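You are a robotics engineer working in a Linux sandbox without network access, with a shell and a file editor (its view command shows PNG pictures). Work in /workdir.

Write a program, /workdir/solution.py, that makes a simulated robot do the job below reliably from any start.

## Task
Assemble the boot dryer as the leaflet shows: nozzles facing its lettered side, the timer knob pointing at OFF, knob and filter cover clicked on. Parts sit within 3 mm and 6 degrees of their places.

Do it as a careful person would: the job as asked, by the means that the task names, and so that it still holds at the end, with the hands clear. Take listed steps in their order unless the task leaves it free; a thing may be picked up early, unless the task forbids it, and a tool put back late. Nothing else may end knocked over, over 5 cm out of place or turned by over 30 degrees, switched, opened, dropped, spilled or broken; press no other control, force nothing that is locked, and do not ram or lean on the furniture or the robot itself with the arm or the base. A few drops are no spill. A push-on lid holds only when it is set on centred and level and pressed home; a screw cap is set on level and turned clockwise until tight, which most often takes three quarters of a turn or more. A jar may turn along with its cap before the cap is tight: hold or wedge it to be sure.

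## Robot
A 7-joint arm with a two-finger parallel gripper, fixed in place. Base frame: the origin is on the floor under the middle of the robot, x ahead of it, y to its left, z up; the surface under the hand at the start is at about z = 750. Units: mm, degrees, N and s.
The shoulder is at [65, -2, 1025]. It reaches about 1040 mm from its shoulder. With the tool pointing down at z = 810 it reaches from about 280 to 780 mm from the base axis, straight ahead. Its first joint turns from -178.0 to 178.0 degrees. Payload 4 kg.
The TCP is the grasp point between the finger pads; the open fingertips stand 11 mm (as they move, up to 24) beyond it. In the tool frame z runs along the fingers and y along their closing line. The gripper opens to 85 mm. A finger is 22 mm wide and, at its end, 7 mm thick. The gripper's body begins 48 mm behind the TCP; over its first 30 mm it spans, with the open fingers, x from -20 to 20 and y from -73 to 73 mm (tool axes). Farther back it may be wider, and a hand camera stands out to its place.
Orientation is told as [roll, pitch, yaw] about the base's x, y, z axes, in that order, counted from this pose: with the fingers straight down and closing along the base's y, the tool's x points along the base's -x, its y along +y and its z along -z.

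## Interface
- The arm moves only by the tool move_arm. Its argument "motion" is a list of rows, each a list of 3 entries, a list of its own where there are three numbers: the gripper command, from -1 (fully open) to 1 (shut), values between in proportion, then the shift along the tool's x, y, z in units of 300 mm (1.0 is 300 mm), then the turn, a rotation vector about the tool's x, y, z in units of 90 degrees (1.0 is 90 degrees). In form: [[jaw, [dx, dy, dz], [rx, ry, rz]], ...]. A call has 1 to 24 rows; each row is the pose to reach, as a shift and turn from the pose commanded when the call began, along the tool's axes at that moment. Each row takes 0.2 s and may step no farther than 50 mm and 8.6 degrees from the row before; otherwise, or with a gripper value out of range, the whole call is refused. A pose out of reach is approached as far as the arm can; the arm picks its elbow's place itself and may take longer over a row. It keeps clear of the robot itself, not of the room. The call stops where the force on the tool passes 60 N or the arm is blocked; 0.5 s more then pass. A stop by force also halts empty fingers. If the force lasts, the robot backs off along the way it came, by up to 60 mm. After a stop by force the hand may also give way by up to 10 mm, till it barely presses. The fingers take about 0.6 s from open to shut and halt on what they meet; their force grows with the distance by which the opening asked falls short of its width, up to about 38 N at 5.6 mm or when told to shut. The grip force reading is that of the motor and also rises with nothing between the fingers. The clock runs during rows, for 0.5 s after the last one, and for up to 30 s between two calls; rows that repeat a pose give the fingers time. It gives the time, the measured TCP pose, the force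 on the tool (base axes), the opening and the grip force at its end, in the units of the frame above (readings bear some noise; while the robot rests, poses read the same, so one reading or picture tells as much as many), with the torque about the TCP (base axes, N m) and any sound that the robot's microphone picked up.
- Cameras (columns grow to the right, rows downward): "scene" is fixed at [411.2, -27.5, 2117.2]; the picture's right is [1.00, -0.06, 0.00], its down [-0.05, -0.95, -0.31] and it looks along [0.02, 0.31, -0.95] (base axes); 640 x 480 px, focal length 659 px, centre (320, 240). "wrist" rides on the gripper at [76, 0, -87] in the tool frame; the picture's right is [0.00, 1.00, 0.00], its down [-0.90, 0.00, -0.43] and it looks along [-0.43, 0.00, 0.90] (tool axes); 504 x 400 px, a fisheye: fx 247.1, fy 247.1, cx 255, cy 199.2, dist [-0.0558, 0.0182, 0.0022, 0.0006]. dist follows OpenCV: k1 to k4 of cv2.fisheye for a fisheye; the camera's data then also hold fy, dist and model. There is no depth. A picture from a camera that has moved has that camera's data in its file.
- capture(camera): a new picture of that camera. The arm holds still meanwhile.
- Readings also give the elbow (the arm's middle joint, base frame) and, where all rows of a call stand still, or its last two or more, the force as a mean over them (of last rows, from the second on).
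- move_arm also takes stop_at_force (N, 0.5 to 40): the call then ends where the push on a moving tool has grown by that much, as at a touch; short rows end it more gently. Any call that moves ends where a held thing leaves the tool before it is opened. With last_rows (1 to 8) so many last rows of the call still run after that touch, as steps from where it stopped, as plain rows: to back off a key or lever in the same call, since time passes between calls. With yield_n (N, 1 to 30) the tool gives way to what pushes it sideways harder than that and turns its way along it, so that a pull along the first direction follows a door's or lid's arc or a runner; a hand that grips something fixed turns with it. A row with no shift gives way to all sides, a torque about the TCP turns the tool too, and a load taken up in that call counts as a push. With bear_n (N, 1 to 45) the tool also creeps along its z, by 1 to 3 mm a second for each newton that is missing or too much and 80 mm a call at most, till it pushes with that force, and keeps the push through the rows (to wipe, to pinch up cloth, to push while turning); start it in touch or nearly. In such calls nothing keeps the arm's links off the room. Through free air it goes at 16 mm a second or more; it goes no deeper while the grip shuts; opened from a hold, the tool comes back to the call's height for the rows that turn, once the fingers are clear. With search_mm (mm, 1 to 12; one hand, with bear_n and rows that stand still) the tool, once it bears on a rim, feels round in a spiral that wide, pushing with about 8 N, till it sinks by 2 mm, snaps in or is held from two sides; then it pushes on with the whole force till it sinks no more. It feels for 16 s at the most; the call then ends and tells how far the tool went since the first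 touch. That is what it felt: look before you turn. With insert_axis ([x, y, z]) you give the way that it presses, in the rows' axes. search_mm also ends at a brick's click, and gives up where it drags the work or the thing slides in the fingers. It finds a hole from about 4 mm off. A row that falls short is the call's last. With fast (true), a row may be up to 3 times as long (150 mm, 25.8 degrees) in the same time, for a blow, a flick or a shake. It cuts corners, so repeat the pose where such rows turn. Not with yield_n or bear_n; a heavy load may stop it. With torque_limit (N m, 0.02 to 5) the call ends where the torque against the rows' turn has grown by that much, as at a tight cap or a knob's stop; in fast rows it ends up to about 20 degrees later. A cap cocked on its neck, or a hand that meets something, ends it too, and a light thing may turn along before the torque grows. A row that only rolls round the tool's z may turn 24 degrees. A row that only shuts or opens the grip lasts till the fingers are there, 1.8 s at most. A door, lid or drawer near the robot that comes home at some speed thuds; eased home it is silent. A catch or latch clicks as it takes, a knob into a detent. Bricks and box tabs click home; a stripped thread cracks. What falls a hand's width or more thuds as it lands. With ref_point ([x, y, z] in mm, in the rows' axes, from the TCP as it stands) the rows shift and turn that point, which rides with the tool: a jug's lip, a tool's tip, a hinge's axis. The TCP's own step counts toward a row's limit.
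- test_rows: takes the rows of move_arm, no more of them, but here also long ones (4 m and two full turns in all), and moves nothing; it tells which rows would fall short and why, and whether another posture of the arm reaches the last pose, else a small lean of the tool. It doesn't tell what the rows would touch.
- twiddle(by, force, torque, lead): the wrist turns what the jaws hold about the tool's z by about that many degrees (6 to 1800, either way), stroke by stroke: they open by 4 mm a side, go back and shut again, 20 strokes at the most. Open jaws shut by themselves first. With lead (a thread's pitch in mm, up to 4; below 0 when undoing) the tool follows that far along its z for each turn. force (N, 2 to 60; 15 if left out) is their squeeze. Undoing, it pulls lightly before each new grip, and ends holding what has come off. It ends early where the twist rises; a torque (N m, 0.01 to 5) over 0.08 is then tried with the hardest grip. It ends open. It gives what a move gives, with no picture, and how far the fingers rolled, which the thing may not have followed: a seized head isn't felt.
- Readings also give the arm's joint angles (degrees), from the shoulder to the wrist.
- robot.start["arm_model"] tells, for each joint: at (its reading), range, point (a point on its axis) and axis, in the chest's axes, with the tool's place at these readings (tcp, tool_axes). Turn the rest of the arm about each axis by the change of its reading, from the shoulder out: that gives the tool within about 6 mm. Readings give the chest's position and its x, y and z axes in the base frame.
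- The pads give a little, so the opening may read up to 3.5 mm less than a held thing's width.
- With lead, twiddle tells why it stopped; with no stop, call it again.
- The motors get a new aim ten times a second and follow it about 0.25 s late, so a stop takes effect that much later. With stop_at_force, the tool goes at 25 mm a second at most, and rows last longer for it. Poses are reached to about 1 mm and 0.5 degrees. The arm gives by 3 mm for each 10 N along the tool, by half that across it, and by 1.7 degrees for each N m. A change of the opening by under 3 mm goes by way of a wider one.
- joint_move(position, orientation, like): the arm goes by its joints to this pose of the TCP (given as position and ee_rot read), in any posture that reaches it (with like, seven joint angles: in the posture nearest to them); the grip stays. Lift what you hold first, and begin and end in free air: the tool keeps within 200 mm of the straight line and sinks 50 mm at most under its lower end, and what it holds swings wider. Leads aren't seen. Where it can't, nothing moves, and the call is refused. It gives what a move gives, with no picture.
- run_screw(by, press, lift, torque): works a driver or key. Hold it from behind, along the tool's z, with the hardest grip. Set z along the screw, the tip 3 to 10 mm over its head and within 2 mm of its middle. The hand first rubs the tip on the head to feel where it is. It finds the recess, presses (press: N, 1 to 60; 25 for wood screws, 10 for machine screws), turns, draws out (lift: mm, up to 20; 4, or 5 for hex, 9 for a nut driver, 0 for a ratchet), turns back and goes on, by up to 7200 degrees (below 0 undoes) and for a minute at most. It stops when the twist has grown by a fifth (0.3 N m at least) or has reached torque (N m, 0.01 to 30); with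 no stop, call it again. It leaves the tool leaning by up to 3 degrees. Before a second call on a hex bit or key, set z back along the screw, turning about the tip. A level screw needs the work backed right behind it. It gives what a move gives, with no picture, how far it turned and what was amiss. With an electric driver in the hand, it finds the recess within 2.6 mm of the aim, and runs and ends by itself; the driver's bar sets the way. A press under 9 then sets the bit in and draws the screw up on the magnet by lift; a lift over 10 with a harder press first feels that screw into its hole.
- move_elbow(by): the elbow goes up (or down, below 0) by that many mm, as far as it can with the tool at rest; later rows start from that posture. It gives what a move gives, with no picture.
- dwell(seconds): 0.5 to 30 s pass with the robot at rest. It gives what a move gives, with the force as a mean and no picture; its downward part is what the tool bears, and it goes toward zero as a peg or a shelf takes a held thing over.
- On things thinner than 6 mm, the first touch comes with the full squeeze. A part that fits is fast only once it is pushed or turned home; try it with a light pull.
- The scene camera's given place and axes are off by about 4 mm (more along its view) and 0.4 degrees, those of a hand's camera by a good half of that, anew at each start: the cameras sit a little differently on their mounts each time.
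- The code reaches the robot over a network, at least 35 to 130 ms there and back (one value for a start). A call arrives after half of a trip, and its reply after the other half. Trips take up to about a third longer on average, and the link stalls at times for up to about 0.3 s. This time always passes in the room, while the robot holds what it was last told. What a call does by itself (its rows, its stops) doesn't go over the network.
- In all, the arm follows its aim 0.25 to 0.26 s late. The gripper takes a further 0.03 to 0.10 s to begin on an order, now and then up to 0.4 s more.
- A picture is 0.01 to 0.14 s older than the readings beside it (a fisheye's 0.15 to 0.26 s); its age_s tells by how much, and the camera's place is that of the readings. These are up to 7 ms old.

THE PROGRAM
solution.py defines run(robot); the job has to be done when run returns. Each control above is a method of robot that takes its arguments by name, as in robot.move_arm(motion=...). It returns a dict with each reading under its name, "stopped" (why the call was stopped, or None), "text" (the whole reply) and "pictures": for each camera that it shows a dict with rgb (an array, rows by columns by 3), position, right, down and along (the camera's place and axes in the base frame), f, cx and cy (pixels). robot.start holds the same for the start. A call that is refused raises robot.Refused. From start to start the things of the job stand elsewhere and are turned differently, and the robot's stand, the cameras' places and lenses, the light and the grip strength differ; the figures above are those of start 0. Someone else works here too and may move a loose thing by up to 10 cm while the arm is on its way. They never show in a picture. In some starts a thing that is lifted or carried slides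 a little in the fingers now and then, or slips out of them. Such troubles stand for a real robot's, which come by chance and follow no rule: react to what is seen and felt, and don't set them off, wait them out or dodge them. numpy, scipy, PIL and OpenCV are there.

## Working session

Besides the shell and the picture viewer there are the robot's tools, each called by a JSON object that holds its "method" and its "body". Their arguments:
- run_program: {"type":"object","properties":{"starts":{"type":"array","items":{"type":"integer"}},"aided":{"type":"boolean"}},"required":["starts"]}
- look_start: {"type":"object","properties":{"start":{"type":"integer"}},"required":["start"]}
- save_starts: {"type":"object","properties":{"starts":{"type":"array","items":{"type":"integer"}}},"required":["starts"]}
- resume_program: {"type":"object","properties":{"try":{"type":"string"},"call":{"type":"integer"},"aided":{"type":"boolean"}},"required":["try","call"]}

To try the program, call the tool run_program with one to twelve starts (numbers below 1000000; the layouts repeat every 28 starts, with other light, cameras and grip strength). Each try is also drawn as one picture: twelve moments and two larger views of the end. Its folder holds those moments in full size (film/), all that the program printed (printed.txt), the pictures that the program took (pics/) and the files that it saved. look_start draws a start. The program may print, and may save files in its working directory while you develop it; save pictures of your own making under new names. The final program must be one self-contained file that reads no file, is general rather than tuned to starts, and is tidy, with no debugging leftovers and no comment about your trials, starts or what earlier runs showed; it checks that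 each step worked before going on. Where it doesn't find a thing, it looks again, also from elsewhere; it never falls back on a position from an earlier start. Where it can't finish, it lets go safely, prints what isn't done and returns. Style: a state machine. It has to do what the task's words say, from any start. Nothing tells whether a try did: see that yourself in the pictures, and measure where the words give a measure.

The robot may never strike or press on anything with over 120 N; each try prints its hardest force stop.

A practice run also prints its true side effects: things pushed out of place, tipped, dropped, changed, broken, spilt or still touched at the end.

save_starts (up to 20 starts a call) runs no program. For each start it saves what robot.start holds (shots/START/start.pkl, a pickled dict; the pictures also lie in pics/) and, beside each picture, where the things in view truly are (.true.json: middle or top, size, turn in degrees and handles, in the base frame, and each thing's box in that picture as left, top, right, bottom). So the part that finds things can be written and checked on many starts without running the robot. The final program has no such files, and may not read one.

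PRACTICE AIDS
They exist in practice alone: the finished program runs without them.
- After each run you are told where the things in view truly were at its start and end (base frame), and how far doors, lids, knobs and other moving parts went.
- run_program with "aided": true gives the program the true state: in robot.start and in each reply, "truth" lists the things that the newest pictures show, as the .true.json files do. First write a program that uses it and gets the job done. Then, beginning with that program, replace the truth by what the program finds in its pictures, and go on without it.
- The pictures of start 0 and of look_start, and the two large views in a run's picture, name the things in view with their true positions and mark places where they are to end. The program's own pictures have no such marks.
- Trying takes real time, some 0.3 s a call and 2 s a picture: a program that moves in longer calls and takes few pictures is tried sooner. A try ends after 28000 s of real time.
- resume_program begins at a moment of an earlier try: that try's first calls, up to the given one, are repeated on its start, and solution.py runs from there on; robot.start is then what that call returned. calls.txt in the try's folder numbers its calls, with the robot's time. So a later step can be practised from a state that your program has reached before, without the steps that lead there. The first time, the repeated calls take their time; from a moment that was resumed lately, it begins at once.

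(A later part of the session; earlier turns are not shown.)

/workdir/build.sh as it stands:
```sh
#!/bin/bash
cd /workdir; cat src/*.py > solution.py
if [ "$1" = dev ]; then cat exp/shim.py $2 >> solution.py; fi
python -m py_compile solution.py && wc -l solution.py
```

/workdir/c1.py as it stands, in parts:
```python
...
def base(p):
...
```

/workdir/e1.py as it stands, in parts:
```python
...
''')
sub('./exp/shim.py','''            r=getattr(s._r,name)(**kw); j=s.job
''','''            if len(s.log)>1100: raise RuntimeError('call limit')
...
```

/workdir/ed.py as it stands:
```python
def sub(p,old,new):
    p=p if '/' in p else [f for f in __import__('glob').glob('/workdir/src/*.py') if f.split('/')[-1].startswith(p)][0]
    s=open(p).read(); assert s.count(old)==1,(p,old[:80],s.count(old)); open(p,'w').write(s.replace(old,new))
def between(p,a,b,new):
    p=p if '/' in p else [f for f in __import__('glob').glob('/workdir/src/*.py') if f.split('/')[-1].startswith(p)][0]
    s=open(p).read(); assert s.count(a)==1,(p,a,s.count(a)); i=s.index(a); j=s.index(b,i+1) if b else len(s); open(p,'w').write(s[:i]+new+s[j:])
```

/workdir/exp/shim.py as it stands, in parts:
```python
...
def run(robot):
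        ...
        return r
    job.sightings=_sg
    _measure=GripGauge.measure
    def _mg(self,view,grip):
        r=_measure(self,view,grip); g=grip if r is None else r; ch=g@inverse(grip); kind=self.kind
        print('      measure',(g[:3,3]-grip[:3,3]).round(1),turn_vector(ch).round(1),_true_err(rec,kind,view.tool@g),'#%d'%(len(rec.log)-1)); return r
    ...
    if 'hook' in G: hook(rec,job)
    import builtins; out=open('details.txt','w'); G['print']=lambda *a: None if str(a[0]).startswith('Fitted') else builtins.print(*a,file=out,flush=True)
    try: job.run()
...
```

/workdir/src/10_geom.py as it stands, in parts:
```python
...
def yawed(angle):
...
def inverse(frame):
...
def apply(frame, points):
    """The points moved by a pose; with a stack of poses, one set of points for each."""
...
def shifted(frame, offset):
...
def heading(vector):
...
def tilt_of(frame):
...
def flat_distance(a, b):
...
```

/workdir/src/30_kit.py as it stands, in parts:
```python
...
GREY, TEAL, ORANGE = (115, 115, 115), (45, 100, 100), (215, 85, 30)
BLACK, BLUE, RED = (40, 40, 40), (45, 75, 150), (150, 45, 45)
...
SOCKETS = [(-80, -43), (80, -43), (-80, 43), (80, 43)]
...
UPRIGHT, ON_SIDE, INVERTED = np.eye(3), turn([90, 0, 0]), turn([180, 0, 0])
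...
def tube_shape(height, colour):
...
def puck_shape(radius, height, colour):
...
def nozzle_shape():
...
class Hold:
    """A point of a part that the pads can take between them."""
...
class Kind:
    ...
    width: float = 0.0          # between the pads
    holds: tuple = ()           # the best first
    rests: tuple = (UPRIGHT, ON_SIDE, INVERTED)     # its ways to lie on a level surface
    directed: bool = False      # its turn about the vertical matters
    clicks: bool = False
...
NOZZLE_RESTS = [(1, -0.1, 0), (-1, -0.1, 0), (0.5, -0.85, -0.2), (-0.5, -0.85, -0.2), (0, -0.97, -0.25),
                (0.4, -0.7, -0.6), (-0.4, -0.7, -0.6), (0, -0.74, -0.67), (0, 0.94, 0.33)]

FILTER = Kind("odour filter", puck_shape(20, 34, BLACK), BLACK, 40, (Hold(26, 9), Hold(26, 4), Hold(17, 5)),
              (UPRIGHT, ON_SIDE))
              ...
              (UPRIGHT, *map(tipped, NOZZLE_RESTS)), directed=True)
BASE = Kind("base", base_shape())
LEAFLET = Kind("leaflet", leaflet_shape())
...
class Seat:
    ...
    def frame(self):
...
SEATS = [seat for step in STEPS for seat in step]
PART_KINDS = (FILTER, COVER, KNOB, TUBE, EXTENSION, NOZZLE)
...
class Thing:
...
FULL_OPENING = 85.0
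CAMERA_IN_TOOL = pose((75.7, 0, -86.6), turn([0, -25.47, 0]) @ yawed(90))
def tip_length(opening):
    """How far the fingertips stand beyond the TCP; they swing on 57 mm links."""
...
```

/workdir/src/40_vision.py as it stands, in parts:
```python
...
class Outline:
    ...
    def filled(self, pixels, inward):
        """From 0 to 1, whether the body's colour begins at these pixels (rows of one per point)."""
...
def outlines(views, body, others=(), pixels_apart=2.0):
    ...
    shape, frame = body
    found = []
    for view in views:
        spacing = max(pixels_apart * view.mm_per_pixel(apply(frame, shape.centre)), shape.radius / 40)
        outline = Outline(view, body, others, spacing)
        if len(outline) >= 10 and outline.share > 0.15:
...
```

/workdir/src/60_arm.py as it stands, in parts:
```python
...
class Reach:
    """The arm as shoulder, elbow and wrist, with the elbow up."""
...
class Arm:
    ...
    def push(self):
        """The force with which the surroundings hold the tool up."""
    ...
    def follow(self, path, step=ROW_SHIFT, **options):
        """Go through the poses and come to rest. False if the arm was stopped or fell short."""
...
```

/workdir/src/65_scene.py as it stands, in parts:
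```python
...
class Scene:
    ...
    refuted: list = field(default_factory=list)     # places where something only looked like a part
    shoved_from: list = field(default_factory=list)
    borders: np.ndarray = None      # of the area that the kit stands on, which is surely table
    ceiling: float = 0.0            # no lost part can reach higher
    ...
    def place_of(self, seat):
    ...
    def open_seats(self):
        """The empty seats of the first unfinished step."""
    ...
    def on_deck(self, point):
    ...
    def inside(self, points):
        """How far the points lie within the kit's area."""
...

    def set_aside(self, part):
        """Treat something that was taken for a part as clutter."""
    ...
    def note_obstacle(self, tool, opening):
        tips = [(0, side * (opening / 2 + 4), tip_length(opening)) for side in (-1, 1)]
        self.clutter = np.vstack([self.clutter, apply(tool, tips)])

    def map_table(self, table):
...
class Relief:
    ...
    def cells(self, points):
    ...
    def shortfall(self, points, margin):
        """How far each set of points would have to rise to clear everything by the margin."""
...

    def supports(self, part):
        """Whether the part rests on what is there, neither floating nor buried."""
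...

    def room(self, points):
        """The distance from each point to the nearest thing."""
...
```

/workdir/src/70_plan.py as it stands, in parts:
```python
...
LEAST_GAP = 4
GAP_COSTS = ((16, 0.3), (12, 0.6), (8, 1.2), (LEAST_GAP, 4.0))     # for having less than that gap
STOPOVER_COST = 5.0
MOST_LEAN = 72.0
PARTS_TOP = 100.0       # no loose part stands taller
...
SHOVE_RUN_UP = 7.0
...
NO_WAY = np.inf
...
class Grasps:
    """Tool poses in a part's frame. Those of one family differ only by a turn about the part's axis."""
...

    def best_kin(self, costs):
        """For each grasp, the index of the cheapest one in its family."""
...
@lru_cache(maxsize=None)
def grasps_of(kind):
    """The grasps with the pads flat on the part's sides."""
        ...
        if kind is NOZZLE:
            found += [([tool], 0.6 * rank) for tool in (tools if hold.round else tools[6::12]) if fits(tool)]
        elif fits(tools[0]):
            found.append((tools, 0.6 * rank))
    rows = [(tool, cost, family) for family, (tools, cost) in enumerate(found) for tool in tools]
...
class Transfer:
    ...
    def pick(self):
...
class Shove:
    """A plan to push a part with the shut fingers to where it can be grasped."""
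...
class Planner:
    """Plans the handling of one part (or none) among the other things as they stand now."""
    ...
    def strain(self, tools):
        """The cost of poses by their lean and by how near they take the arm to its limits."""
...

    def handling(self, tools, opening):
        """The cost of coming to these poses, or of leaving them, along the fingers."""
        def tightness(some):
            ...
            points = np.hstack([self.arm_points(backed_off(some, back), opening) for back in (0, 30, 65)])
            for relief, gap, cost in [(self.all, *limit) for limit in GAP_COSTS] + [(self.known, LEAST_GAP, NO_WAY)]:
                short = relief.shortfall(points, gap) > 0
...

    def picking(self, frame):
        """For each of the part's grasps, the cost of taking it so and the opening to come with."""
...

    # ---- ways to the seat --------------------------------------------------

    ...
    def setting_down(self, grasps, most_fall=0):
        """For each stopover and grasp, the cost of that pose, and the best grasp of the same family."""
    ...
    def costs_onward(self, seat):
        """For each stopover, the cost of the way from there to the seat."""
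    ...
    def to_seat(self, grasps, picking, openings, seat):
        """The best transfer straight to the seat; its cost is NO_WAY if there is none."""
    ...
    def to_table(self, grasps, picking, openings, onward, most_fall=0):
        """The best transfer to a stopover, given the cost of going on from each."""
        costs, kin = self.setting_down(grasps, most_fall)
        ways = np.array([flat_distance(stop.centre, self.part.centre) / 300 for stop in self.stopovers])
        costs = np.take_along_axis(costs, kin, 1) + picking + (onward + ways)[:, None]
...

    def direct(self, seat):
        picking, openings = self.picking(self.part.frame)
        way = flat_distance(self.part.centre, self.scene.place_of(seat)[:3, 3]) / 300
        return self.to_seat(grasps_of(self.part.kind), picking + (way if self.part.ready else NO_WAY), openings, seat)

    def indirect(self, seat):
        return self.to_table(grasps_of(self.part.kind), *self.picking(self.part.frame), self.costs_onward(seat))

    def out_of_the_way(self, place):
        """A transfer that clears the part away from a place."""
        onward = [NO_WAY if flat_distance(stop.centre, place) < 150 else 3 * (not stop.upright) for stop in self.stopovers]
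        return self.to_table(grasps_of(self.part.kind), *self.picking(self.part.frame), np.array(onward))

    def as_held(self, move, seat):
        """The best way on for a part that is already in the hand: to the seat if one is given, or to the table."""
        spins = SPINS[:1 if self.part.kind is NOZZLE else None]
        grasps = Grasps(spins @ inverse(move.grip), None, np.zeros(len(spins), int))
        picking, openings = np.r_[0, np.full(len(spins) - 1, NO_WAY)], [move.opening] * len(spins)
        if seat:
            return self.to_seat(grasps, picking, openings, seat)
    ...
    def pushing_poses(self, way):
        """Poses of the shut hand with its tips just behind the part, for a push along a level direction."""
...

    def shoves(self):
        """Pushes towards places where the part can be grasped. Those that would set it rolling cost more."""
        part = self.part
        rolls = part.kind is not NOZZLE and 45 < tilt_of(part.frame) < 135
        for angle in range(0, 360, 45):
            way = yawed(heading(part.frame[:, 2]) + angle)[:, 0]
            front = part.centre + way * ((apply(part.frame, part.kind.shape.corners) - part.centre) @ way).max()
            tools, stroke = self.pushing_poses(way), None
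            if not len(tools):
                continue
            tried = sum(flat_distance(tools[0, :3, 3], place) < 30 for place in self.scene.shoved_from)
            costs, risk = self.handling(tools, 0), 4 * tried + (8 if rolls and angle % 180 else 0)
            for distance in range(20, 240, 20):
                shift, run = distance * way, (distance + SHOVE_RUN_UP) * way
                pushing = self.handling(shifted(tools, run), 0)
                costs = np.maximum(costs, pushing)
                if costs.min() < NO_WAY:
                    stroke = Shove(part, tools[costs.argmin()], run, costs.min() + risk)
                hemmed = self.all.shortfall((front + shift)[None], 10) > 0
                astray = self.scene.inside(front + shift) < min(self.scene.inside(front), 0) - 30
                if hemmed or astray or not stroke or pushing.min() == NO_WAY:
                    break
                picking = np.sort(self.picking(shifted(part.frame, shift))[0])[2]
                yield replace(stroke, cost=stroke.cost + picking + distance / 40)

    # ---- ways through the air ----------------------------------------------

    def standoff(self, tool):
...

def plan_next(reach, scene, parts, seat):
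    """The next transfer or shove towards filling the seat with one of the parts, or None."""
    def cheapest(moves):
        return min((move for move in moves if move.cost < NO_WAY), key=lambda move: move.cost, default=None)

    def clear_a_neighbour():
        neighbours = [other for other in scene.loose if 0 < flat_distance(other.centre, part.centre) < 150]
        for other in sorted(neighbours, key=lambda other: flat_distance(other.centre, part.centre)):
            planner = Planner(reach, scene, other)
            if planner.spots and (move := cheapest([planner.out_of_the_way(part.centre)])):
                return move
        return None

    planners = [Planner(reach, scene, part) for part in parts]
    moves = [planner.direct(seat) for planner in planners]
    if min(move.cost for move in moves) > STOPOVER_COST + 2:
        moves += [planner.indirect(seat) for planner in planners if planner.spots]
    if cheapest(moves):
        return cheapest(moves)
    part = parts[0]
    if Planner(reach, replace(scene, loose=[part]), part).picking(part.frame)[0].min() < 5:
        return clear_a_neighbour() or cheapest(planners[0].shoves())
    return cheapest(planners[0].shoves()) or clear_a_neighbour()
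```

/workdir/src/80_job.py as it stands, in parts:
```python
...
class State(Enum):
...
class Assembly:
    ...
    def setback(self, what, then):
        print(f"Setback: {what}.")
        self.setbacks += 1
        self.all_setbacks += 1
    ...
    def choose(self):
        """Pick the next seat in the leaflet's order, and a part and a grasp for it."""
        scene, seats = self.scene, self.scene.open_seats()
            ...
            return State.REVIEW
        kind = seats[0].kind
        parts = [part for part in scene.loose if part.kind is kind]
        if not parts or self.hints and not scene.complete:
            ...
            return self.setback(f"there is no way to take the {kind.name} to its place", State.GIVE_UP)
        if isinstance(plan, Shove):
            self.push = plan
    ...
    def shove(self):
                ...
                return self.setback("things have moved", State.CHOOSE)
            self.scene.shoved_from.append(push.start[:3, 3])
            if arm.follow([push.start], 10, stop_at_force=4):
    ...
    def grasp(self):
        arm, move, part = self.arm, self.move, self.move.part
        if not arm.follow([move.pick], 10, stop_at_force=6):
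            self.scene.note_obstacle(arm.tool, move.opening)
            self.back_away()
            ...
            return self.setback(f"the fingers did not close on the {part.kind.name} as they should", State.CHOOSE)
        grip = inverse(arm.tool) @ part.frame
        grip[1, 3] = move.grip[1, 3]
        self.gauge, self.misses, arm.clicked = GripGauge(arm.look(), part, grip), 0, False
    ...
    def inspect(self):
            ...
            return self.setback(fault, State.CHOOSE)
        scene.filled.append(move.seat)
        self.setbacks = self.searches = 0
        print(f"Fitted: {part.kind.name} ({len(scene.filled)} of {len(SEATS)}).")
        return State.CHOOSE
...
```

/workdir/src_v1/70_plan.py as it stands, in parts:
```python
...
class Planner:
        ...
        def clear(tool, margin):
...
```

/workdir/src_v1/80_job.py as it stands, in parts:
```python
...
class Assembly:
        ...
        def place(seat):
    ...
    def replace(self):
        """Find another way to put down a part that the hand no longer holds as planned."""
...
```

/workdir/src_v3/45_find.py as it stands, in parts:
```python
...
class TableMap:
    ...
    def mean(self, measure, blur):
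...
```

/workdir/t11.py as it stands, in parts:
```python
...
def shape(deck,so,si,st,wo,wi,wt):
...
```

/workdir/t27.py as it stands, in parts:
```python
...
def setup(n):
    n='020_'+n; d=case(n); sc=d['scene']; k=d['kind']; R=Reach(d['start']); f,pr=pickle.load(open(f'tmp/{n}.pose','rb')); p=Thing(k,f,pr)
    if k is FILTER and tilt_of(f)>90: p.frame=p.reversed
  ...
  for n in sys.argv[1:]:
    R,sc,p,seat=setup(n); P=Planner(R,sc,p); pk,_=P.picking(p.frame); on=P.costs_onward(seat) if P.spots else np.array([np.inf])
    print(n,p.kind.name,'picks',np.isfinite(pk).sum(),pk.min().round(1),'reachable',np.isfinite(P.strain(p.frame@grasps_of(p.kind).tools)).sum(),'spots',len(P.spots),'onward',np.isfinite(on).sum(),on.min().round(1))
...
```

```bash
cd /workdir && cat > e3.py <<'E'
from ed import *
sub('30','''    holds: tuple = ()           # the best first
''','''    holds: tuple = ()           # the best first
    makeshifts: tuple = ()      # shallow holds, to get it out of a tight place
''')
between('30','''FILTER = Kind("odour filter"''','''BASE = Kind(''','''
def shallow(*heights):
    return tuple(Hold(height, 4) for height in heights)


FILTER = Kind("odour filter", puck_shape(20, 34, BLACK), BLACK, 40, (Hold(26, 9), Hold(26, 4), Hold(17, 5)),
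              shallow(29, 17, 5), (UPRIGHT, ON_SIDE))
COVER = Kind("filter cover", puck_shape(28.5, 24, BLUE), BLUE, 57, (Hold(14, 9), Hold(17, 7), Hold(7, 7)),
             shallow(20, 12, 4), clicks=True)
KNOB = Kind("timer knob", puck_shape(15.7, 18, RED), RED, 32, (Hold(11, 7), Hold(15, 6), Hold(3, 6)),
            shallow(14, 9, 4), directed=True, clicks=True)
TUBE = Kind("air tube", tube_shape(96, GREY), GREY, 38, (Hold(76, 15), Hold(62, 9), Hold(32, 9)),
            shallow(88, 72, 56, 40, 24))
EXTENSION = Kind("extension tube", tube_shape(66, TEAL), TEAL, 38, (Hold(47, 15), Hold(44, 8), Hold(28, 8)),
                 shallow(58, 41, 24))
NOZZLE = Kind("nozzle", nozzle_shape(), ORANGE, 40,
              (Hold(48, 16, 2, round=False), Hold(60, 14, 10, round=False), Hold(29, 6), Hold(50, 8, 2.2, 22)),
              (*shallow(24, 36), Hold(50, 4, 2.2, 22), Hold(64, 5, 12, round=False), Hold(72, 6, 24, round=False)),
              (UPRIGHT, *map(tipped, NOZZLE_RESTS)), directed=True)
''')
sub('70','''STOPOVER_COST = 5.0
''','''STOPOVER_COST, MAKESHIFT_COST, SHOVE_COST, CLEARING_COST = 5.0, 5.0, 18.0, 25.0
RETRY_COST = 4.0        # for each try in vain at the same place
''')
sub('70','''def grasps_of(kind):''','''def grasps_of(kind, makeshift=False):''')
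sub('70','''    found = []
    for (rank, hold), lean in itertools.product(enumerate(kind.holds), range(-180, 180, 10)):
''','''    found = []
    holds = [(hold, MAKESHIFT_COST) for hold in kind.makeshifts] if makeshift else zip(kind.holds, itertools.count(0, 0.6))
    for (hold, cost), lean in itertools.product(holds, range(-180, 180, 10)):
''')
sub('70','''[([tool], 0.6 * rank) for''','''[([tool], cost) for''')
sub('70','''found.append((tools, 0.6 * rank))''','''found.append((tools, cost))''')
sub('70','''    def handling(self, tools, opening):
''','''    def handling(self, tools, opening, least_gap=LEAST_GAP):
''')
sub('70','''[(self.known, LEAST_GAP, NO_WAY)]''','''[(self.known, least_gap, NO_WAY)]''')
between('70','''    def picking(self, frame):''','''    # ---- ways to the seat''','''    def retrying(self, tools):
        """The cost of coming again to where the fingers have been in vain."""
        return sum(RETRY_COST * (np.linalg.norm(tools[:, :3, 3] - place, axis=1) < 20) for place in self.scene.tried)

    def picking(self, frame, makeshift=False):
        """The part's grasps, and for each the cost of taking it so and the opening to come with."""
        grasps = grasps_of(self.part.kind, makeshift)
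        tools, least_gap = frame @ grasps.tools, LEAST_GAP // 2 if makeshift else LEAST_GAP
        openings = np.minimum(self.part.kind.width + np.array([14, 8] if makeshift else [24, 12]), FULL_OPENING)
        costs = np.array([self.handling(tools, opening, least_gap) + k for k, opening in enumerate(openings)])
        sight = np.linspace(CAMERA_IN_TOOL[:3, 3], (0, 0, 15), 12)[:-3]
        blind = self.known.shortfall(apply(tools, sight), 8) > 0
        return grasps, costs.min(0) + grasps.costs + 2 * blind + self.retrying(tools), openings[costs.argmin(0)]

    def least_picking(self, frame):
        """The cost of taking the part in this pose, with a few grasps to choose from."""
        return np.sort(self.picking(frame)[1])[2]

''')
between('70','''    def direct(self, seat):''','''    def as_held(''','''    def direct(self, seat):
        grasps, picking, openings = self.picking(self.part.frame)
        way = flat_distance(self.part.centre, self.scene.place_of(seat)[:3, 3]) / 300
        return self.to_seat(grasps, picking + (way if self.part.ready else NO_WAY), openings, seat)

    def indirect(self, seat, makeshift=False):
        return self.to_table(*self.picking(self.part.frame, makeshift), self.costs_onward(seat))

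    def out_of_the_way(self, place):
        """A transfer that clears the part away from a place."""
        onward = [NO_WAY if flat_distance(stop.centre, place) < 150 else 3 * (not stop.upright) for stop in self.stopovers]
        return self.to_table(*self.picking(self.part.frame), np.array(onward))

''')
sub('70','''        costs, kin = self.setting_down(grasps, most_fall)
        ways''','''        grasps = grasps.kin_of(picking < NO_WAY) if False else grasps
        costs, kin = self.setting_down(grasps, most_fall)
        ways''')
sub('70','''        grasps = grasps.kin_of(picking < NO_WAY) if False else grasps
''','''        usable = np.isin(grasps.families, grasps.families[picking <= picking.min() + 12])
        grasps, picking, openings = grasps.among(usable), picking[usable], openings[usable]
''')
sub('70','''    def best_kin(self, costs):''','''    def among(self, which):
        return Grasps(self.tools[which], self.costs[which], self.families[which])

    def best_kin(self, costs):''')
sub('70','''        grasps = Grasps(spins @ inverse(move.grip), None, np.zeros(len(spins), int))
        picking, openings = np.r_[0, np.full(len(spins) - 1, NO_WAY)], [move.opening] * len(spins)
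''','''        grasps = Grasps(spins @ inverse(move.grip), np.zeros(len(spins)), np.zeros(len(spins), int))
        picking, openings = np.r_[0, np.full(len(spins) - 1, NO_WAY)], np.full(len(spins), move.opening)
''')
between('70','''    def shoves(self):''','''    # ---- ways through the air''','''    def shoves(self):
        """Pushes towards places where the part can be grasped. Those that would set it rolling cost more."""
        part, scene = self.part, self.scene
        rolls = part.kind is not NOZZLE and 45 < tilt_of(part.frame) < 135
        cloud = apply(part.frame, part.kind.shape.cloud)
        for angle in range(0, 360, 45):
            way = yawed(heading(part.frame[:, 2] if rolls else scene.base[:, 0]) + angle)[:, 0]
            front = part.centre + way * ((cloud - part.centre) @ way).max()
            tools, stroke = self.pushing_poses(way), None
            if not len(tools):
                continue
            costs, risk = self.handling(tools, 0), 8 if rolls and angle % 180 else 0
            for distance in range(20, 240, 20):
                shift, run = distance * way, (distance + SHOVE_RUN_UP) * way
                pushing = self.handling(shifted(tools, run), 0)
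                costs = np.maximum(costs, pushing)
                if costs.min() < NO_WAY:
                    stroke = Shove(part, tools[costs.argmin()], run, costs.min() + risk + np.max(self.retrying(tools)))
                hemmed = (self.all.shortfall((front + shift)[None], 10) > 0
                          or self.known.burial(cloud + shift) > self.known.burial(cloud) + 0.02)
                astray = scene.inside(front + shift) < min(scene.inside(front), 0) - 30
                if hemmed or astray or not stroke or pushing.min() == NO_WAY:
                    break
                picking = self.least_picking(shifted(part.frame, shift))
                yield replace(stroke, cost=SHOVE_COST + stroke.cost + picking + distance / 40)

''')
between('70','''def plan_next(''',None,'''def plan_next(reach, scene, parts, seat):
    """The next transfer or shove towards filling the seat with one of the parts, or None.
    The more roundabout ways are worked out only if the plainer ones are poor."""
    def clearings():
        unhindered = Planner(reach, replace(scene, loose=[part]), part).least_picking(part.frame)
        neighbours = [other for other in scene.loose if 0 < flat_distance(other.centre, part.centre) < 150]
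        for other in sorted(neighbours, key=lambda other: flat_distance(other.centre, part.centre)):
            planner = Planner(reach, scene, other)
            if planner.spots and (move := planner.out_of_the_way(part.centre)).cost < NO_WAY:
                return [replace(move, cost=CLEARING_COST + min(unhindered, 2 * CLEARING_COST))]
        return []

    part, planners = parts[0], [Planner(reach, scene, part) for part in parts]
    with_room = [planner for planner in planners if planner.spots]
    stages = ((0, lambda: [planner.direct(seat) for planner in planners if seat in scene.open_seats()]),
              (STOPOVER_COST + 2, lambda: [planner.indirect(seat) for planner in with_room]),
              (3 * STOPOVER_COST + MAKESHIFT_COST, lambda: [planner.indirect(seat, True) for planner in with_room[:1]]),
              (SHOVE_COST + 10, planners[0].shoves),
              (CLEARING_COST + 5, clearings))
    best = None
    for worth_from, options in stages:
        if best is None or best.cost > worth_from:
            best = min((plan for plan in (best, *options()) if plan and plan.cost < NO_WAY),
                       key=lambda plan: plan.cost, default=None)
    return best


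''')
sub('70','''    with_room = [planner for planner in planners if planner.spots]
''','')
sub('70','''for planner in with_room]),''','''for planner in planners if planner.spots]),''')
sub('70','''              (3 * STOPOVER_COST + MAKESHIFT_COST, lambda: [planner.indirect(seat, True) for planner in with_room[:1]]),''','''              (MAKESHIFT_COST + 15, lambda: [planner.indirect(seat, True) for planner in planners if planner.spots]),''')
sub('65','''    shoved_from: list = field(default_factory=list)
''','''    tried: list = field(default_factory=list)       # places of the tool in shoves and failed grasps
''')
between('65','''    def supports(self, part):''','''    def room(self''','''    def gaps(self, points):
        return points[:, 2] - self.floor - self.heights[self.cells(points)]

    def burial(self, points):
        """The share of the points that lie inside of things."""
        return np.mean(self.gaps(points) < -4)

    def supports(self, part):
        """Whether the part rests on what is there, neither floating nor buried."""
        points = apply(part.frame, part.kind.shape.cloud)
        return self.gaps(points).min() < 8 and self.burial(points) < 0.4

''')
sub('65','''    def set_aside(self, part):''','''    def loosen_nearest(self, place):
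        """Count as loose the nearest seated part that can be lifted off. False if there is none."""
        tops = {seat.at: seat for seat in sorted(self.filled, key=lambda seat: seat.height) if seat.at in SOCKETS}
        for seat in sorted(tops.values(), key=lambda seat: flat_distance(self.place_of(seat)[:3, 3], place))[:1]:
            if flat_distance(self.place_of(seat)[:3, 3], place) < 140:
                self.filled.remove(seat)
                self.loose.append(Thing(seat.kind, self.place_of(seat)))
                return True
        return False

    def set_aside(self, part):''')
sub('65','''        self.clutter = np.vstack([self.clutter, apply(tool, tips)])
''','''        self.clutter = np.vstack([self.clutter, apply(tool, tips)])
''')
between('80','''        kind = seats[0].kind
        parts = [part''','''        if isinstance(plan, Shove):''','''        parts = [part for part in scene.loose if part.kind is seats[0].kind]
        if not parts or self.hints and not scene.complete:
            return State.SEARCH
        astray = [part for part in scene.loose if scene.on_deck(part.centre) or not part.upright]
        parts = sorted(astray, key=lambda part: part.upright)[:1] or parts
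        part = parts[0]
        if part.kind is not seats[0].kind:
            seats = [seat for seat in SEATS if seat.kind is part.kind and seat not in scene.filled]
        if scene.on_deck(part.centre):
            seat = min(seats, key=lambda seat: flat_distance(scene.place_of(seat)[:3, 3], part.centre))
        else:
            seat = max(seats, key=lambda seat: flat_distance(scene.place_of(seat)[:3, 3], self.reach.shoulder))
        plan = plan_next(self.reach, scene, parts, seat)
        if (plan is None or plan.cost > 2 * CLEARING_COST) and not part.upright and len(astray) == 1:
            if scene.loosen_nearest(part.centre):
                return self.setback(f"a fitted part is in the way of the {part.kind.name}", State.CHOOSE)
        if plan is None:
            return self.setback(f"there is no way to take the {part.kind.name} to its place", State.GIVE_UP)
''')
sub('80','''"""Pick the next seat in the leaflet's order, and a part and a grasp for it."""''','''"""Pick the next seat in the leaflet's order, and a part and a grasp for it. Fallen parts come first."""''')
sub('80','''self.scene.shoved_from.append(push.start[:3, 3])''','''self.scene.tried.append(push.start[:3, 3])''')
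sub('80','''        if not arm.follow([move.pick], 10, stop_at_force=6):
            self.scene.note_obstacle''','''        self.scene.tried.append(move.pick[:3, 3])
        if not arm.follow([move.pick], 10, stop_at_force=6):
            self.scene.note_obstacle''')
sub('80','''        grip = inverse(arm.tool) @ part.frame
        grip[1, 3]''','''        self.scene.tried.pop()
        grip = inverse(arm.tool) @ part.frame
        grip[1, 3]''')
sub('80','''        scene.filled.append(move.seat)
        self.setbacks''','''        scene.filled.append(move.seat)
        scene.tried.clear()
        self.setbacks''')
sub('80','''        print(f"Setback: {what}.")
''','''        """Tell of a mishap or an extra step. There is a limit to them."""
        print(f"{what.capitalize()}.")
''')
sub('./t27.py','pk,_=P.picking(p.frame)','_,pk,_=P.picking(p.frame)')
E
python e3.py && cat > t37.py <<'E'
from dsl import *
def load(n):
    b,l,P,F,B=pickle.load(open(f'tmp/{n}.scene','rb')); return Scene(b,l,[Thing(PART_KINDS[k],f,p) for k,f,p in P],[SEATS[k] for k in F],borders=B)
def tell(sc,p,m):
    b=inverse(sc.base)
    return m and ('SHOVE %s cost %.1f lean %.0f'%((b[:3,:3]@m.shift).round(),m.cost,180-tilt_of(m.start)) if isinstance(m,Shove) else '%s %s cost %.1f lean %.0f/%.0f open %d tip %s'%('' if m.part is p else 'OTHER','seat' if m.seat else 'table t%.0f'%tilt_of(m.goal),m.cost,180-tilt_of(m.pick),180-tilt_of(m.release),m.opening,apply(inverse(m.grip),(0,0,tip_length(38))).round()))
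if __name__=='__main__':
    R=Reach(pickle.load(open('tmp/small.pkl','rb'))[0][2]); sc=load('s46'); p=sc.loose[-1]
    t0=time.time(); print(tell(sc,p,plan_next(R,sc,[p],SEATS[3])),time.time()-t0); print([tell(sc,p,m) for m in Planner(R,sc,p).shoves()])
E
(OMP_NUM_THREADS=1 timeout 500 python t37.py & OMP_NUM_THREADS=1 timeout 500 python t26.py 12_204 14_438 14_480 31_570 31_306 31_180 31_212 ; wait)
```

```text
12_204 air tube [-141   45   19] t90 az89 r743 | OTHER table t0 cost 75.0 lean 10/10 17s
 table t90 cost 18.5 lean 15/0 open 52 tip [ 1. -4. 72.] 15.451772212982178
['SHOVE [-25.  10.   0.] cost inf lean 0']
14_438 air tube [ 35 118  19] t90 az2 r801 | None 24s
14_480 air tube [161  57  19] t90 az84 r743 |  table t90 cost 19.6 lean 25/20 12s
31_180 extension tube [-124   98   19] t90 az-160 r706 |  table t90 cost 19.5 lean 0/0 26s
31_212 extension tube [-161   89   19] t90 az-164 r717 |  table t90 cost 14.4 lean 10/10 10s
31_306 nozzle [-159 -184   27] t127 az-100 r504 |  seat cost 14.3 lean 57/70 12s
31_570 nozzle [146  14  18] t71 az-78 r541 | OTHER table t0 cost 75.0 lean 10/10 37s
```

```bash
cd /workdir && sed -i "s/n='020_'+n; d=case(n)/n=[m for m in names() if m.endswith('_'+n)][0]; d=case(n)/" t27.py && cat > t38.py <<'E'
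from t27 import *
for n in sys.argv[1:]:
    R,sc,p,seat=setup(n); b=inverse(sc.base); P=Planner(R,sc,p); cloud=apply(p.frame,p.kind.shape.cloud); print(n,[(s.kind.name[:3],s.at) for s in sc.filled[3:]],'robot',apply(b,R.shoulder).round())
    rolls=p.kind is not NOZZLE
    for a in range(0,360,45):
        way=yawed(heading(p.frame[:,2] if rolls else sc.base[:,0])+a)[:,0]; T=P.pushing_poses(way)
        if not len(T): print(a,'none'); continue
        c=P.handling(T,0); front=p.centre+way*((cloud-p.centre)@way).max()
        if c.min()==np.inf: continue
        print('  ',(b[:3,:3]@way).round(1),len(T),np.isfinite(P.strain(T)).sum(),np.isfinite(c).sum(),[(d,int(np.isfinite(np.maximum(c,P.handling(shifted(T,(d+7)*way),0))).sum()),bool(P.all.shortfall((front+d*way)[None],10)>0),round(float(P.known.burial(cloud+d*way)),2),round(float(P.least_picking(shifted(p.frame,d*way))),1),round(float(P.picking(shifted(p.frame,d*way),True)[1].min()),1)) for d in (20,40,60,80)])
E
(OMP_NUM_THREADS=1 timeout 500 python t38.py 31_570 12_204 14_438 & OMP_NUM_THREADS=1 timeout 500 python t27.py 31_570 12_204 14_438 >/dev/null; wait)
```

```text
31_570 [('air', (-80, 43)), ('air', (80, 43)), ('air', (-80, -43)), ('air', (80, -43)), ('ext', (-80, 43)), ('ext', (80, 43)), ('noz', (-80, -43))] robot [ 214. -522.  274.]
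   [0. 1. 0.] 478 279 29 [(20, 1, False, 0.08, inf, inf), (40, 0, False, 0.04, inf, 10.5), (60, 0, False, 0.0, inf, 8.1), (80, 0, False, 0.0, 1.9, 5.2)]
   [-0. -1.  0.] 346 117 37 [(20, 4, False, 0.02, inf, inf), (40, 0, False, 0.0, inf, inf), (60, 0, False, 0.0, inf, 13.3), (80, 0, False, 0.0, inf, 5.1)]
12_204 [] robot [ 190. -620.  273.]
   [0. 1. 0.] 306 183 20 [(20, 11, False, 0.0, inf, inf), (40, 7, False, 0.0, inf, inf), (60, 2, False, 0.0, inf, 13.2), (80, 1, False, 0.0, inf, inf)]
   [ 0.7 -0.7  0. ] 402 52 10 [(20, 2, True, 0.21, inf, inf), (40, 0, True, 0.55, inf, inf), (60, 0, True, 0.89, inf, inf), (80, 0, True, 1.0, inf, inf)]
   [ 1. -0.  0.] 282 63 10 [(20, 0, True, 0.3, inf, inf), (40, 0, True, 0.67, inf, inf), (60, 0, True, 0.8, inf, inf), (80, 0, True, 0.8, inf, inf)]
   [0.7 0.7 0. ] 406 131 13 [(20, 3, False, 0.15, inf, inf), (40, 0, False, 0.28, inf, inf), (60, 0, False, 0.35, inf, inf), (80, 0, False, 0.22, inf, inf)]
14_438 [] robot [  78. -681.  275.]
   [-1. -0.  0.] 308 51 1 [(20, 0, False, 0.0, inf, inf), (40, 0, False, 0.0, inf, inf), (60, 0, False, 0.0, inf, inf), (80, 0, False, 0.0, inf, inf)]
```

View /workdir/v/a.png

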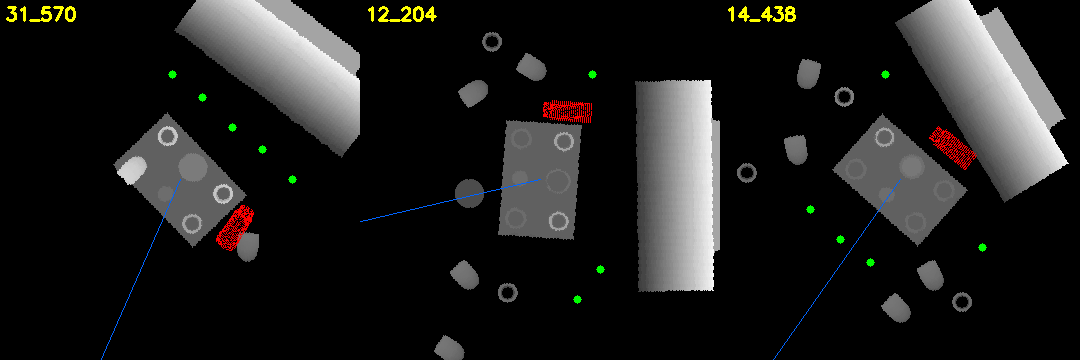

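```bash
cd /workdir && python - <<'E'
from ed import *
sub('70','''        return np.sort(self.picking(frame)[1])[2]
''','''        cost = np.sort(self.picking(frame)[1])[2]
        return cost if cost < MAKESHIFT_COST + 3 else min(cost, np.sort(self.picking(frame, True)[1])[2])
''')
sub('./exp/shim.py','''G['print']=lambda *a: None if str(a[0]).startswith('Fitted') else builtins.print(*a,file=out,flush=True)''','''G['print']=lambda *a: None if str(a[0]).startswith('Fitted') else builtins.print(*(('!',) if str(a[0])[0]!=' ' else ()),*a,file=out,flush=True)''')
E
OMP_NUM_THREADS=1 timeout 300 python t26.py 12_204
./build.sh dev exp/drop.py
```

```text
12_204 air tube [-141   45   19] t90 az89 r743 | OTHER table t0 cost 75.0 lean 10/10 19s
2629 solution.py
```

{"method": "run_program", "body": {"starts": [46,28,30,32,33,34,35,37], "aided": true}}

```text
start 46: the program ran to its end; ended at 1172 s after 519 calls; force stops 0; side effects: none; picture: runs/023_start46/film.png
truly, at the start (base frame, mm): boot dryer base middle [276.0, 587.0, 787.0], turned -45.0 degrees; grey air tube middle [52.0, 573.0, 798.0], turned -38.0 degrees; orange nozzle middle [90.0, 669.0, 792.0], turned -69.0 degrees; grey air tube middle [507.0, 551.0, 798.0], turned -63.0 degrees; orange nozzle middle [284.0, 331.0, 792.0], turned 2.0 degrees; grey air tube middle [105.0, 801.0, 798.0], turned 161.0 degrees; teal extension tube middle [184.0, 719.0, 783.0], turned -130.0 degrees; orange nozzle middle [-28.0, 649.0, 792.0], turned -44.0 degrees; grey air tube middle [461.0, 315.0, 798.0], turned -178.0 degrees; teal extension tube middle [374.0, 444.0, 783.0], turned 24.0 degrees; orange nozzle middle [376.0, 251.0, 792.0], turned 37.0 degrees; black odour filter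 middle [113.0, 528.0, 767.0], turned -37.0 degrees; blue filter cover middle [195.0, 420.0, 762.0], turned -60.0 degrees; red timer knob middle [109.0, 438.0, 759.0], turned 168.0 degrees
truly, at the end (base frame, mm): boot dryer base middle [276.0, 587.0, 787.0], turned -45.0 degrees; grey air tube middle [249.0, 674.0, 852.0], turned -53.0 degrees; orange nozzle middle [242.0, 667.0, 976.0], turned -44.0 degrees; grey air tube middle [363.0, 562.0, 852.0], turned -46.0 degrees; orange nozzle middle [182.0, 606.0, 926.0], turned -44.0 degrees; grey air tube middle [302.0, 500.0, 852.0], turned 132.0 degrees; teal extension tube middle [363.0, 561.0, 917.0], turned -70.0 degrees; orange nozzle middle [356.0, 554.0, 976.0], turned -45.0 degrees; grey air tube middle [189.0, 613.0, 852.0], turned 30.0 degrees; teal extension tube middle [249.0, 674.0, 917.0], turned -135.0 degrees; orange nozzle middle [295.0, 493.0, 926.0], turned -45.0 degrees; blue filter cover middle [301.0, 612.0, 828.0], turned -75.0 degrees; red timer knob middle [247.0, 559.0, 812.0], turned -46.0 degrees
filled 13 clock 1171.9 cpu 223 MB 388

start 28: the program ran to its end; ended at 2902 s after 1092 calls; force stops 0; side effects: none; picture: runs/023_start28/film.png
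truly, at the start (base frame, mm): boot dryer base middle [438.0, 453.0, 787.0], turned 128.0 degrees; grey air tube middle [251.0, 680.0, 798.0], turned 147.0 degrees; orange nozzle middle [159.0, 488.0, 792.0], turned -135.0 degrees; grey air tube middle [721.0, 313.0, 798.0], turned -25.0 degrees; orange nozzle middle [516.0, 101.0, 792.0], turned 133.0 degrees; grey air tube middle [260.0, 517.0, 798.0], turned -61.0 degrees; teal extension tube middle [104.0, 455.0, 783.0], turned -38.0 degrees; orange nozzle middle [199.0, 619.0, 792.0], turned -129.0 degrees; grey air tube middle [619.0, 363.0, 798.0], turned -145.0 degrees; teal extension tube middle [317.0, 317.0, 783.0], turned 34.0 degrees; orange nozzle middle [545.0, 180.0, 792.0], turned -146.0 degrees; black odour filter middle [286.0, 412.0, 767.0], turned -24.0 degrees; blue filter cover middle [421.0, 186.0, 762.0], turned -1.0 degrees; red timer knob middle [236.0, 317.0, 759.0], turned -126.0 degrees
truly, at the end (base frame, mm): boot dryer base middle [438.0, 453.0, 787.0], turned 128.0 degrees; grey air tube middle [340.0, 602.0, 769.0], turned 66.0 degrees; orange nozzle middle [159.0, 488.0, 792.0], turned -135.0 degrees; grey air tube middle [355.0, 489.0, 852.0], turned -2.0 degrees; orange nozzle middle [516.0, 101.0, 792.0], turned 133.0 degrees; grey air tube middle [423.0, 543.0, 852.0], turned -82.0 degrees; teal extension tube middle [104.0, 455.0, 783.0], turned -38.0 degrees; orange nozzle middle [199.0, 619.0, 792.0], turned -129.0 degrees; grey air tube middle [522.0, 416.0, 852.0], turned -137.0 degrees; teal extension tube middle [317.0, 317.0, 783.0], turned 34.0 degrees; orange nozzle middle [545.0, 180.0, 792.0], turned -146.0 degrees; blue filter cover middle [410.0, 430.0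, 828.0], turned 21.0 degrees; red timer knob middle [470.0, 477.0, 812.0], turned 129.0 degrees
filled 6 clock 2902.1 cpu 870 MB 395

start 30: the program ran to its end; ended at 1007 s after 473 calls; force stops 0; side effects: none; picture: runs/023_start30/film.png
truly, at the start (base frame, mm): boot dryer base middle [535.0, 266.0, 787.0], turned -129.0 degrees; grey air tube middle [385.0, 340.0, 798.0], turned 48.0 degrees; orange nozzle middle [216.0, 275.0, 792.0], turned 150.0 degrees; grey air tube middle [718.0, 184.0, 798.0], turned 95.0 degrees; orange nozzle middle [601.0, -4.0, 792.0], turned 34.0 degrees; grey air tube middle [209.0, 425.0, 798.0], turned -127.0 degrees; teal extension tube middle [292.0, 565.0, 783.0], turned -5.0 degrees; orange nozzle middle [366.0, 446.0, 792.0], turned -179.0 degrees; grey air tube middle [743.0, 93.0, 798.0], turned -15.0 degrees; teal extension tube middle [825.0, 164.0, 783.0], turned -91.0 degrees; orange nozzle middle [631.0, 112.0, 792.0], turned 137.0 degrees; black odour filter middle [367.0, 180.0, 767.0], turned -44.0 degrees; blue filter cover middle [497.0, 45.0, 762.0], turned 9.0 degrees; red timer knob middle [424.0, 106.0, 759.0], turned -62.0 degrees; black brush middle [145.0, 506.0, 766.0], turned -68.0 degrees; leaflet middle [670.0, 517.0, 883.0], turned -46.0 degrees
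truly, at the end (base frame, mm): boot dryer base middle [535.0, 266.0, 787.0], turned -129.0 degrees; grey air tube middle [552.0, 355.0, 852.0], turned -123.0 degrees; orange nozzle middle [510.0, 183.0, 976.0], turned -130.0 degrees; grey air tube middle [619.0, 300.0, 852.0], turned 71.0 degrees; orange nozzle middle [611.0, 307.0, 976.0], turned -130.0 degrees; grey air tube middle [450.0, 231.0, 852.0], turned 165.0 degrees; teal extension tube middle [619.0, 300.0, 917.0], turned -58.0 degrees; orange nozzle middle [544.0, 362.0, 926.0], turned -129.0 degrees; grey air tube middle [518.0, 176.0, 852.0], turned -9.0 degrees; teal extension tube middle [518.0, 176.0, 917.0], turned -85.0 degrees; orange nozzle middle [443.0, 237.0, 926.0], turned -130.0 degrees; blue filter cover middle [563.0, 243.0, 828.0], turned 14.0 degrees; red timer knob middle [504.0, 291.0, 812.0], turned -130.0 degrees
filled 13 clock 1006.9 cpu 225 MB 506

start 32: the program ran to its end; ended at 555 s after 294 calls; force stops 0; side effects: none; picture: runs/023_start32/film.png
truly, at the start (base frame, mm): boot dryer base middle [454.0, 473.0, 787.0], turned -45.0 degrees; grey air tube middle [461.0, 646.0, 798.0], turned -45.0 degrees; orange nozzle middle [194.0, 452.0, 792.0], turned -14.0 degrees; grey air tube middle [365.0, 235.0, 798.0], turned -86.0 degrees; orange nozzle middle [475.0, 198.0, 792.0], turned 134.0 degrees; grey air tube middle [312.0, 713.0, 798.0], turned 87.0 degrees; teal extension tube middle [89.0, 535.0, 783.0], turned -59.0 degrees; orange nozzle middle [197.0, 587.0, 792.0], turned 54.0 degrees; grey air tube middle [683.0, 313.0, 798.0], turned -100.0 degrees; teal extension tube middle [310.0, 552.0, 783.0], turned -128.0 degrees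; orange nozzle middle [569.0, 314.0, 792.0], turned -56.0 degrees; black odour filter middle [279.0, 392.0, 767.0], turned -48.0 degrees; blue filter cover middle [384.0, 354.0, 762.0], turned -169.0 degrees; red timer knob middle [326.0, 297.0, 759.0], turned 58.0 degrees; black brush middle [74.0, 718.0, 766.0], turned -68.0 degrees; yellow brush middle [-46.0, 753.0, 766.0], turned -28.0 degrees
truly, at the end (base frame, mm): boot dryer base middle [454.0, 473.0, 787.0], turned -45.0 degrees; grey air tube middle [428.0, 559.0, 852.0], turned -45.0 degrees; orange nozzle middle [361.0, 492.0, 926.0], turned -45.0 degrees; grey air tube middle [367.0, 499.0, 852.0], turned -72.0 degrees; orange nozzle middle [534.0, 439.0, 976.0], turned -45.0 degrees; grey air tube middle [480.0, 386.0, 852.0], turned 57.0 degrees; teal extension tube middle [428.0, 559.0, 917.0], turned -88.0 degrees; orange nozzle middle [421.0, 552.0, 976.0], turned -46.0 degrees; grey air tube middle [541.0, 446.0, 852.0], turned -85.0 degrees; teal extension tube middle [541.0, 447.0, 917.0], turned 52.0 degrees; orange nozzle middle [472.0, 378.0, 926.0], turned -45.0 degrees; blue filter cover middle [479.0, 498.0, 828.0], turned -155.0 degrees; red timer knob middle [425.0, 445.0, 812.0], turned -44.0 degrees
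filled 13 clock 554.6 cpu 44 MB 318

start 33: the program ran to its end; ended at 1497 s after 646 calls; force stops 0; side effects: none; picture: runs/023_start33/film.png
truly, at the start (base frame, mm): boot dryer base middle [432.0, 488.0, 787.0], turned -49.0 degrees; grey air tube middle [328.0, 634.0, 798.0], turned -63.0 degrees; orange nozzle middle [147.0, 414.0, 792.0], turned 21.0 degrees; grey air tube middle [598.0, 293.0, 798.0], turned -143.0 degrees; orange nozzle middle [473.0, 129.0, 792.0], turned 38.0 degrees; grey air tube middle [84.0, 536.0, 798.0], turned 114.0 degrees; teal extension tube middle [197.0, 346.0, 783.0], turned 56.0 degrees; orange nozzle middle [157.0, 578.0, 792.0], turned -165.0 degrees; grey air tube middle [545.0, 97.0, 798.0], turned -124.0 degrees; teal extension tube middle [499.0, 234.0, 783.0], turned -88.0 degrees; orange nozzle middle [602.0, 204.0, 792.0], turned 141.0 degrees; black odour filter middle [332.0, 343.0, 767.0], turned -32.0 degrees; blue filter cover middle [271.0, 293.0, 762.0], turned -21.0 degrees; red timer knob middle [350.0, 267.0, 759.0], turned -128.0 degrees
truly, at the end (base frame, mm): boot dryer base middle [433.0, 488.0, 787.0], turned -49.0 degrees; grey air tube middle [253.0, 593.0, 798.0], turned -48.0 degrees; orange nozzle middle [147.0, 414.0, 792.0], turned 21.0 degrees; grey air tube middle [517.0, 455.0, 852.0], turned -140.0 degrees; orange nozzle middle [473.0, 129.0, 792.0], turned 38.0 degrees; grey air tube middle [348.0, 521.0, 852.0], turned 79.0 degrees; teal extension tube middle [315.0, 669.0, 783.0], turned 41.0 degrees; orange nozzle middle [157.0, 578.0, 792.0], turned -165.0 degrees; grey air tube middle [452.0, 399.0, 852.0], turned -98.0 degrees; teal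 extension tube middle [294.0, 345.0, 768.0], turned -150.0 degrees; orange nozzle middle [602.0, 204.0, 792.0], turned 141.0 degrees; blue filter cover middle [460.0, 512.0, 828.0], turned 20.0 degrees; red timer knob middle [402.0, 462.0, 812.0], turned -50.0 degrees
filled 6 clock 1496.6 cpu 588 MB 363

start 34: the program ran to its end; ended at 1221 s after 579 calls; force stops 0; side effects: none; picture: runs/023_start34/film.png
truly, at the start (base frame, mm): boot dryer base middle [364.0, 488.0, 787.0], turned -47.0 degrees; grey air tube middle [123.0, 766.0, 798.0], turned -31.0 degrees; orange nozzle middle [152.0, 475.0, 792.0], turned -81.0 degrees; grey air tube middle [594.0, 344.0, 798.0], turned 48.0 degrees; orange nozzle middle [418.0, 208.0, 792.0], turned 37.0 degrees; grey air tube middle [390.0, 639.0, 798.0], turned 90.0 degrees; teal extension tube middle [126.0, 665.0, 783.0], turned 83.0 degrees; orange nozzle middle [225.0, 677.0, 792.0], turned 97.0 degrees; grey air tube middle [552.0, 475.0, 798.0], turned -131.0 degrees; teal extension tube middle [451.0, 318.0, 783.0], turned -138.0 degrees; orange nozzle middle [532.0, 210.0, 792.0], turned 130.0 degrees; black odour filter middle [188.0, 573.0, 767.0], turned -68.0 degrees; blue filter cover middle [260.0, 319.0, 762.0], turned -179.0 degrees; red timer knob middle [242.0, 428.0, 759.0], turned -68.0 degrees
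truly, at the end (base frame, mm): boot dryer base middle [364.0, 488.0, 787.0], turned -47.0 degrees; grey air tube middle [123.0, 766.0, 798.0], turned -31.0 degrees; orange nozzle middle [152.0, 475.0, 792.0], turned -81.0 degrees; grey air tube middle [594.0, 344.0, 798.0], turned 48.0 degrees; orange nozzle middle [418.0, 208.0, 792.0], turned 37.0 degrees; grey air tube middle [390.0, 639.0, 798.0], turned 90.0 degrees; teal extension tube middle [126.0, 665.0, 783.0], turned 83.0 degrees; orange nozzle middle [225.0, 677.0, 792.0], turned 97.0 degrees; grey air tube middle [552.0, 475.0, 798.0], turned -131.0 degrees; teal extension tube middle [451.0, 318.0, 783.0], turned -138.0 degrees; orange nozzle middle [532.0, 210.0, 792.0], turned 130.0 degrees; black odour filter middle [391.0, 513.0, 819.0], turned -104.0 degrees; blue filter cover middle [353.0, 467.0, 814.0], turned 172.0 degrees; red timer knob middle [242.0, 428.0, 759.0], turned -68.0 degrees
filled 1 clock 1220.5 cpu 153 MB 361

start 35: the program ran to its end; ended at 2011 s after 924 calls; force stops 0; side effects: air nozzle on the floor; picture: runs/023_start35/film.png
truly, at the start (base frame, mm): boot dryer base middle [401.0, 593.0, 787.0], turned -58.0 degrees; grey air tube middle [115.0, 602.0, 798.0], turned -83.0 degrees; orange nozzle middle [208.0, 549.0, 792.0], turned -29.0 degrees; grey air tube middle [600.0, 413.0, 798.0], turned -57.0 degrees; orange nozzle middle [492.0, 348.0, 792.0], turned 70.0 degrees; grey air tube middle [311.0, 412.0, 798.0], turned -22.0 degrees; teal extension tube middle [249.0, 679.0, 783.0], turned -146.0 degrees; orange nozzle middle [154.0, 672.0, 792.0], turned -62.0 degrees; grey air tube middle [523.0, 466.0, 798.0], turned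 -117.0 degrees; teal extension tube middle [703.0, 378.0, 783.0], turned -97.0 degrees; orange nozzle middle [516.0, 220.0, 792.0], turned -76.0 degrees; black odour filter middle [277.0, 497.0, 767.0], turned -15.0 degrees; blue filter cover middle [356.0, 322.0, 762.0], turned 125.0 degrees; red timer knob middle [357.0, 450.0, 759.0], turned 130.0 degrees
truly, at the end (base frame, mm): boot dryer base middle [401.0, 593.0, 787.0], turned -58.0 degrees; grey air tube middle [322.0, 638.0, 852.0], turned -112.0 degrees; orange nozzle middle [-159.0, 96.0, 73.0], turned 110.0 degrees; grey air tube middle [479.0, 548.0, 852.0], turned 56.0 degrees; orange nozzle middle [398.0, 496.0, 926.0], turned -58.0 degrees; grey air tube middle [406.0, 502.0, 852.0], turned 113.0 degrees; teal extension tube middle [395.0, 684.0, 917.0], turned -84.0 degrees; orange nozzle middle [313.0, 633.0, 926.0], turned -58.0 degrees; grey air tube middle [395.0, 684.0, 852.0], turned -101.0 degrees; teal extension tube middle [479.0, 548.0, 917.0], turned -65.0 degrees; orange nozzle middle [386.0, 679.0, 976.0], turned -58.0 degrees; blue filter cover middle [431.0, 612.0, 828.0], turned 127.0 degrees; red timer knob middle [367.0, 572.0, 812.0], turned -58.0 degrees
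filled 12 clock 2010.5 cpu 318 MB 474

start 37: the program ran to its end; ended at 759 s after 384 calls; force stops 0; side effects: none; picture: runs/023_start37/film.png
truly, at the start (base frame, mm): boot dryer base middle [526.0, 292.0, 787.0], turned 150.0 degrees; grey air tube middle [387.0, 170.0, 798.0], turned -32.0 degrees; orange nozzle middle [266.0, 329.0, 792.0], turned -48.0 degrees; grey air tube middle [732.0, 144.0, 798.0], turned 92.0 degrees; orange nozzle middle [578.0, -22.0, 792.0], turned -169.0 degrees; grey air tube middle [305.0, 260.0, 798.0], turned 45.0 degrees; teal extension tube middle [360.0, 514.0, 783.0], turned -134.0 degrees; orange nozzle middle [221.0, 409.0, 792.0], turned -14.0 degrees; grey air tube middle [860.0, 184.0, 798.0], turned -6.0 degrees; teal extension tube middle [639.0, 62.0, 783.0], turned 114.0 degrees; orange nozzle middle [746.0, 48.0, 792.0], turned -77.0 degrees; black odour filter middle [329.0, 382.0, 767.0], turned -20.0 degrees; blue filter cover middle [501.0, 55.0, 762.0], turned -17.0 degrees; red timer knob middle [296.0, 178.0, 759.0], turned -68.0 degrees; black brush middle [145.0, 506.0, 766.0], turned -68.0 degrees; yellow brush middle [25.0, 541.0, 766.0], turned -28.0 degrees
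truly, at the end (base frame, mm): boot dryer base middle [526.0, 292.0, 787.0], turned 150.0 degrees; grey air tube middle [573.0, 215.0, 852.0], turned -32.0 degrees; orange nozzle middle [578.0, 223.0, 976.0], turned 150.0 degrees; grey air tube middle [616.0, 289.0, 852.0], turned 107.0 degrees; orange nozzle middle [622.0, 297.0, 926.0], turned 150.0 degrees; teal extension tube middle [435.0, 295.0, 917.0], turned -149.0 degrees; orange nozzle middle [483.0, 378.0, 926.0], turned 149.0 degrees; grey air tube middle [435.0, 295.0, 852.0], turned 24.0 degrees; teal extension tube middle [573.0, 214.0, 917.0], turned 144.0 degrees; orange nozzle middle [440.0, 305.0, 976.0], turned 150.0 degrees; blue filter cover middle [508.0, 261.0, 828.0], turned 25.0 degrees; red timer knob middle [546.0, 326.0, 812.0], turned 149.0 degrees
filled 13 clock 759.2 cpu 86 MB 375
```

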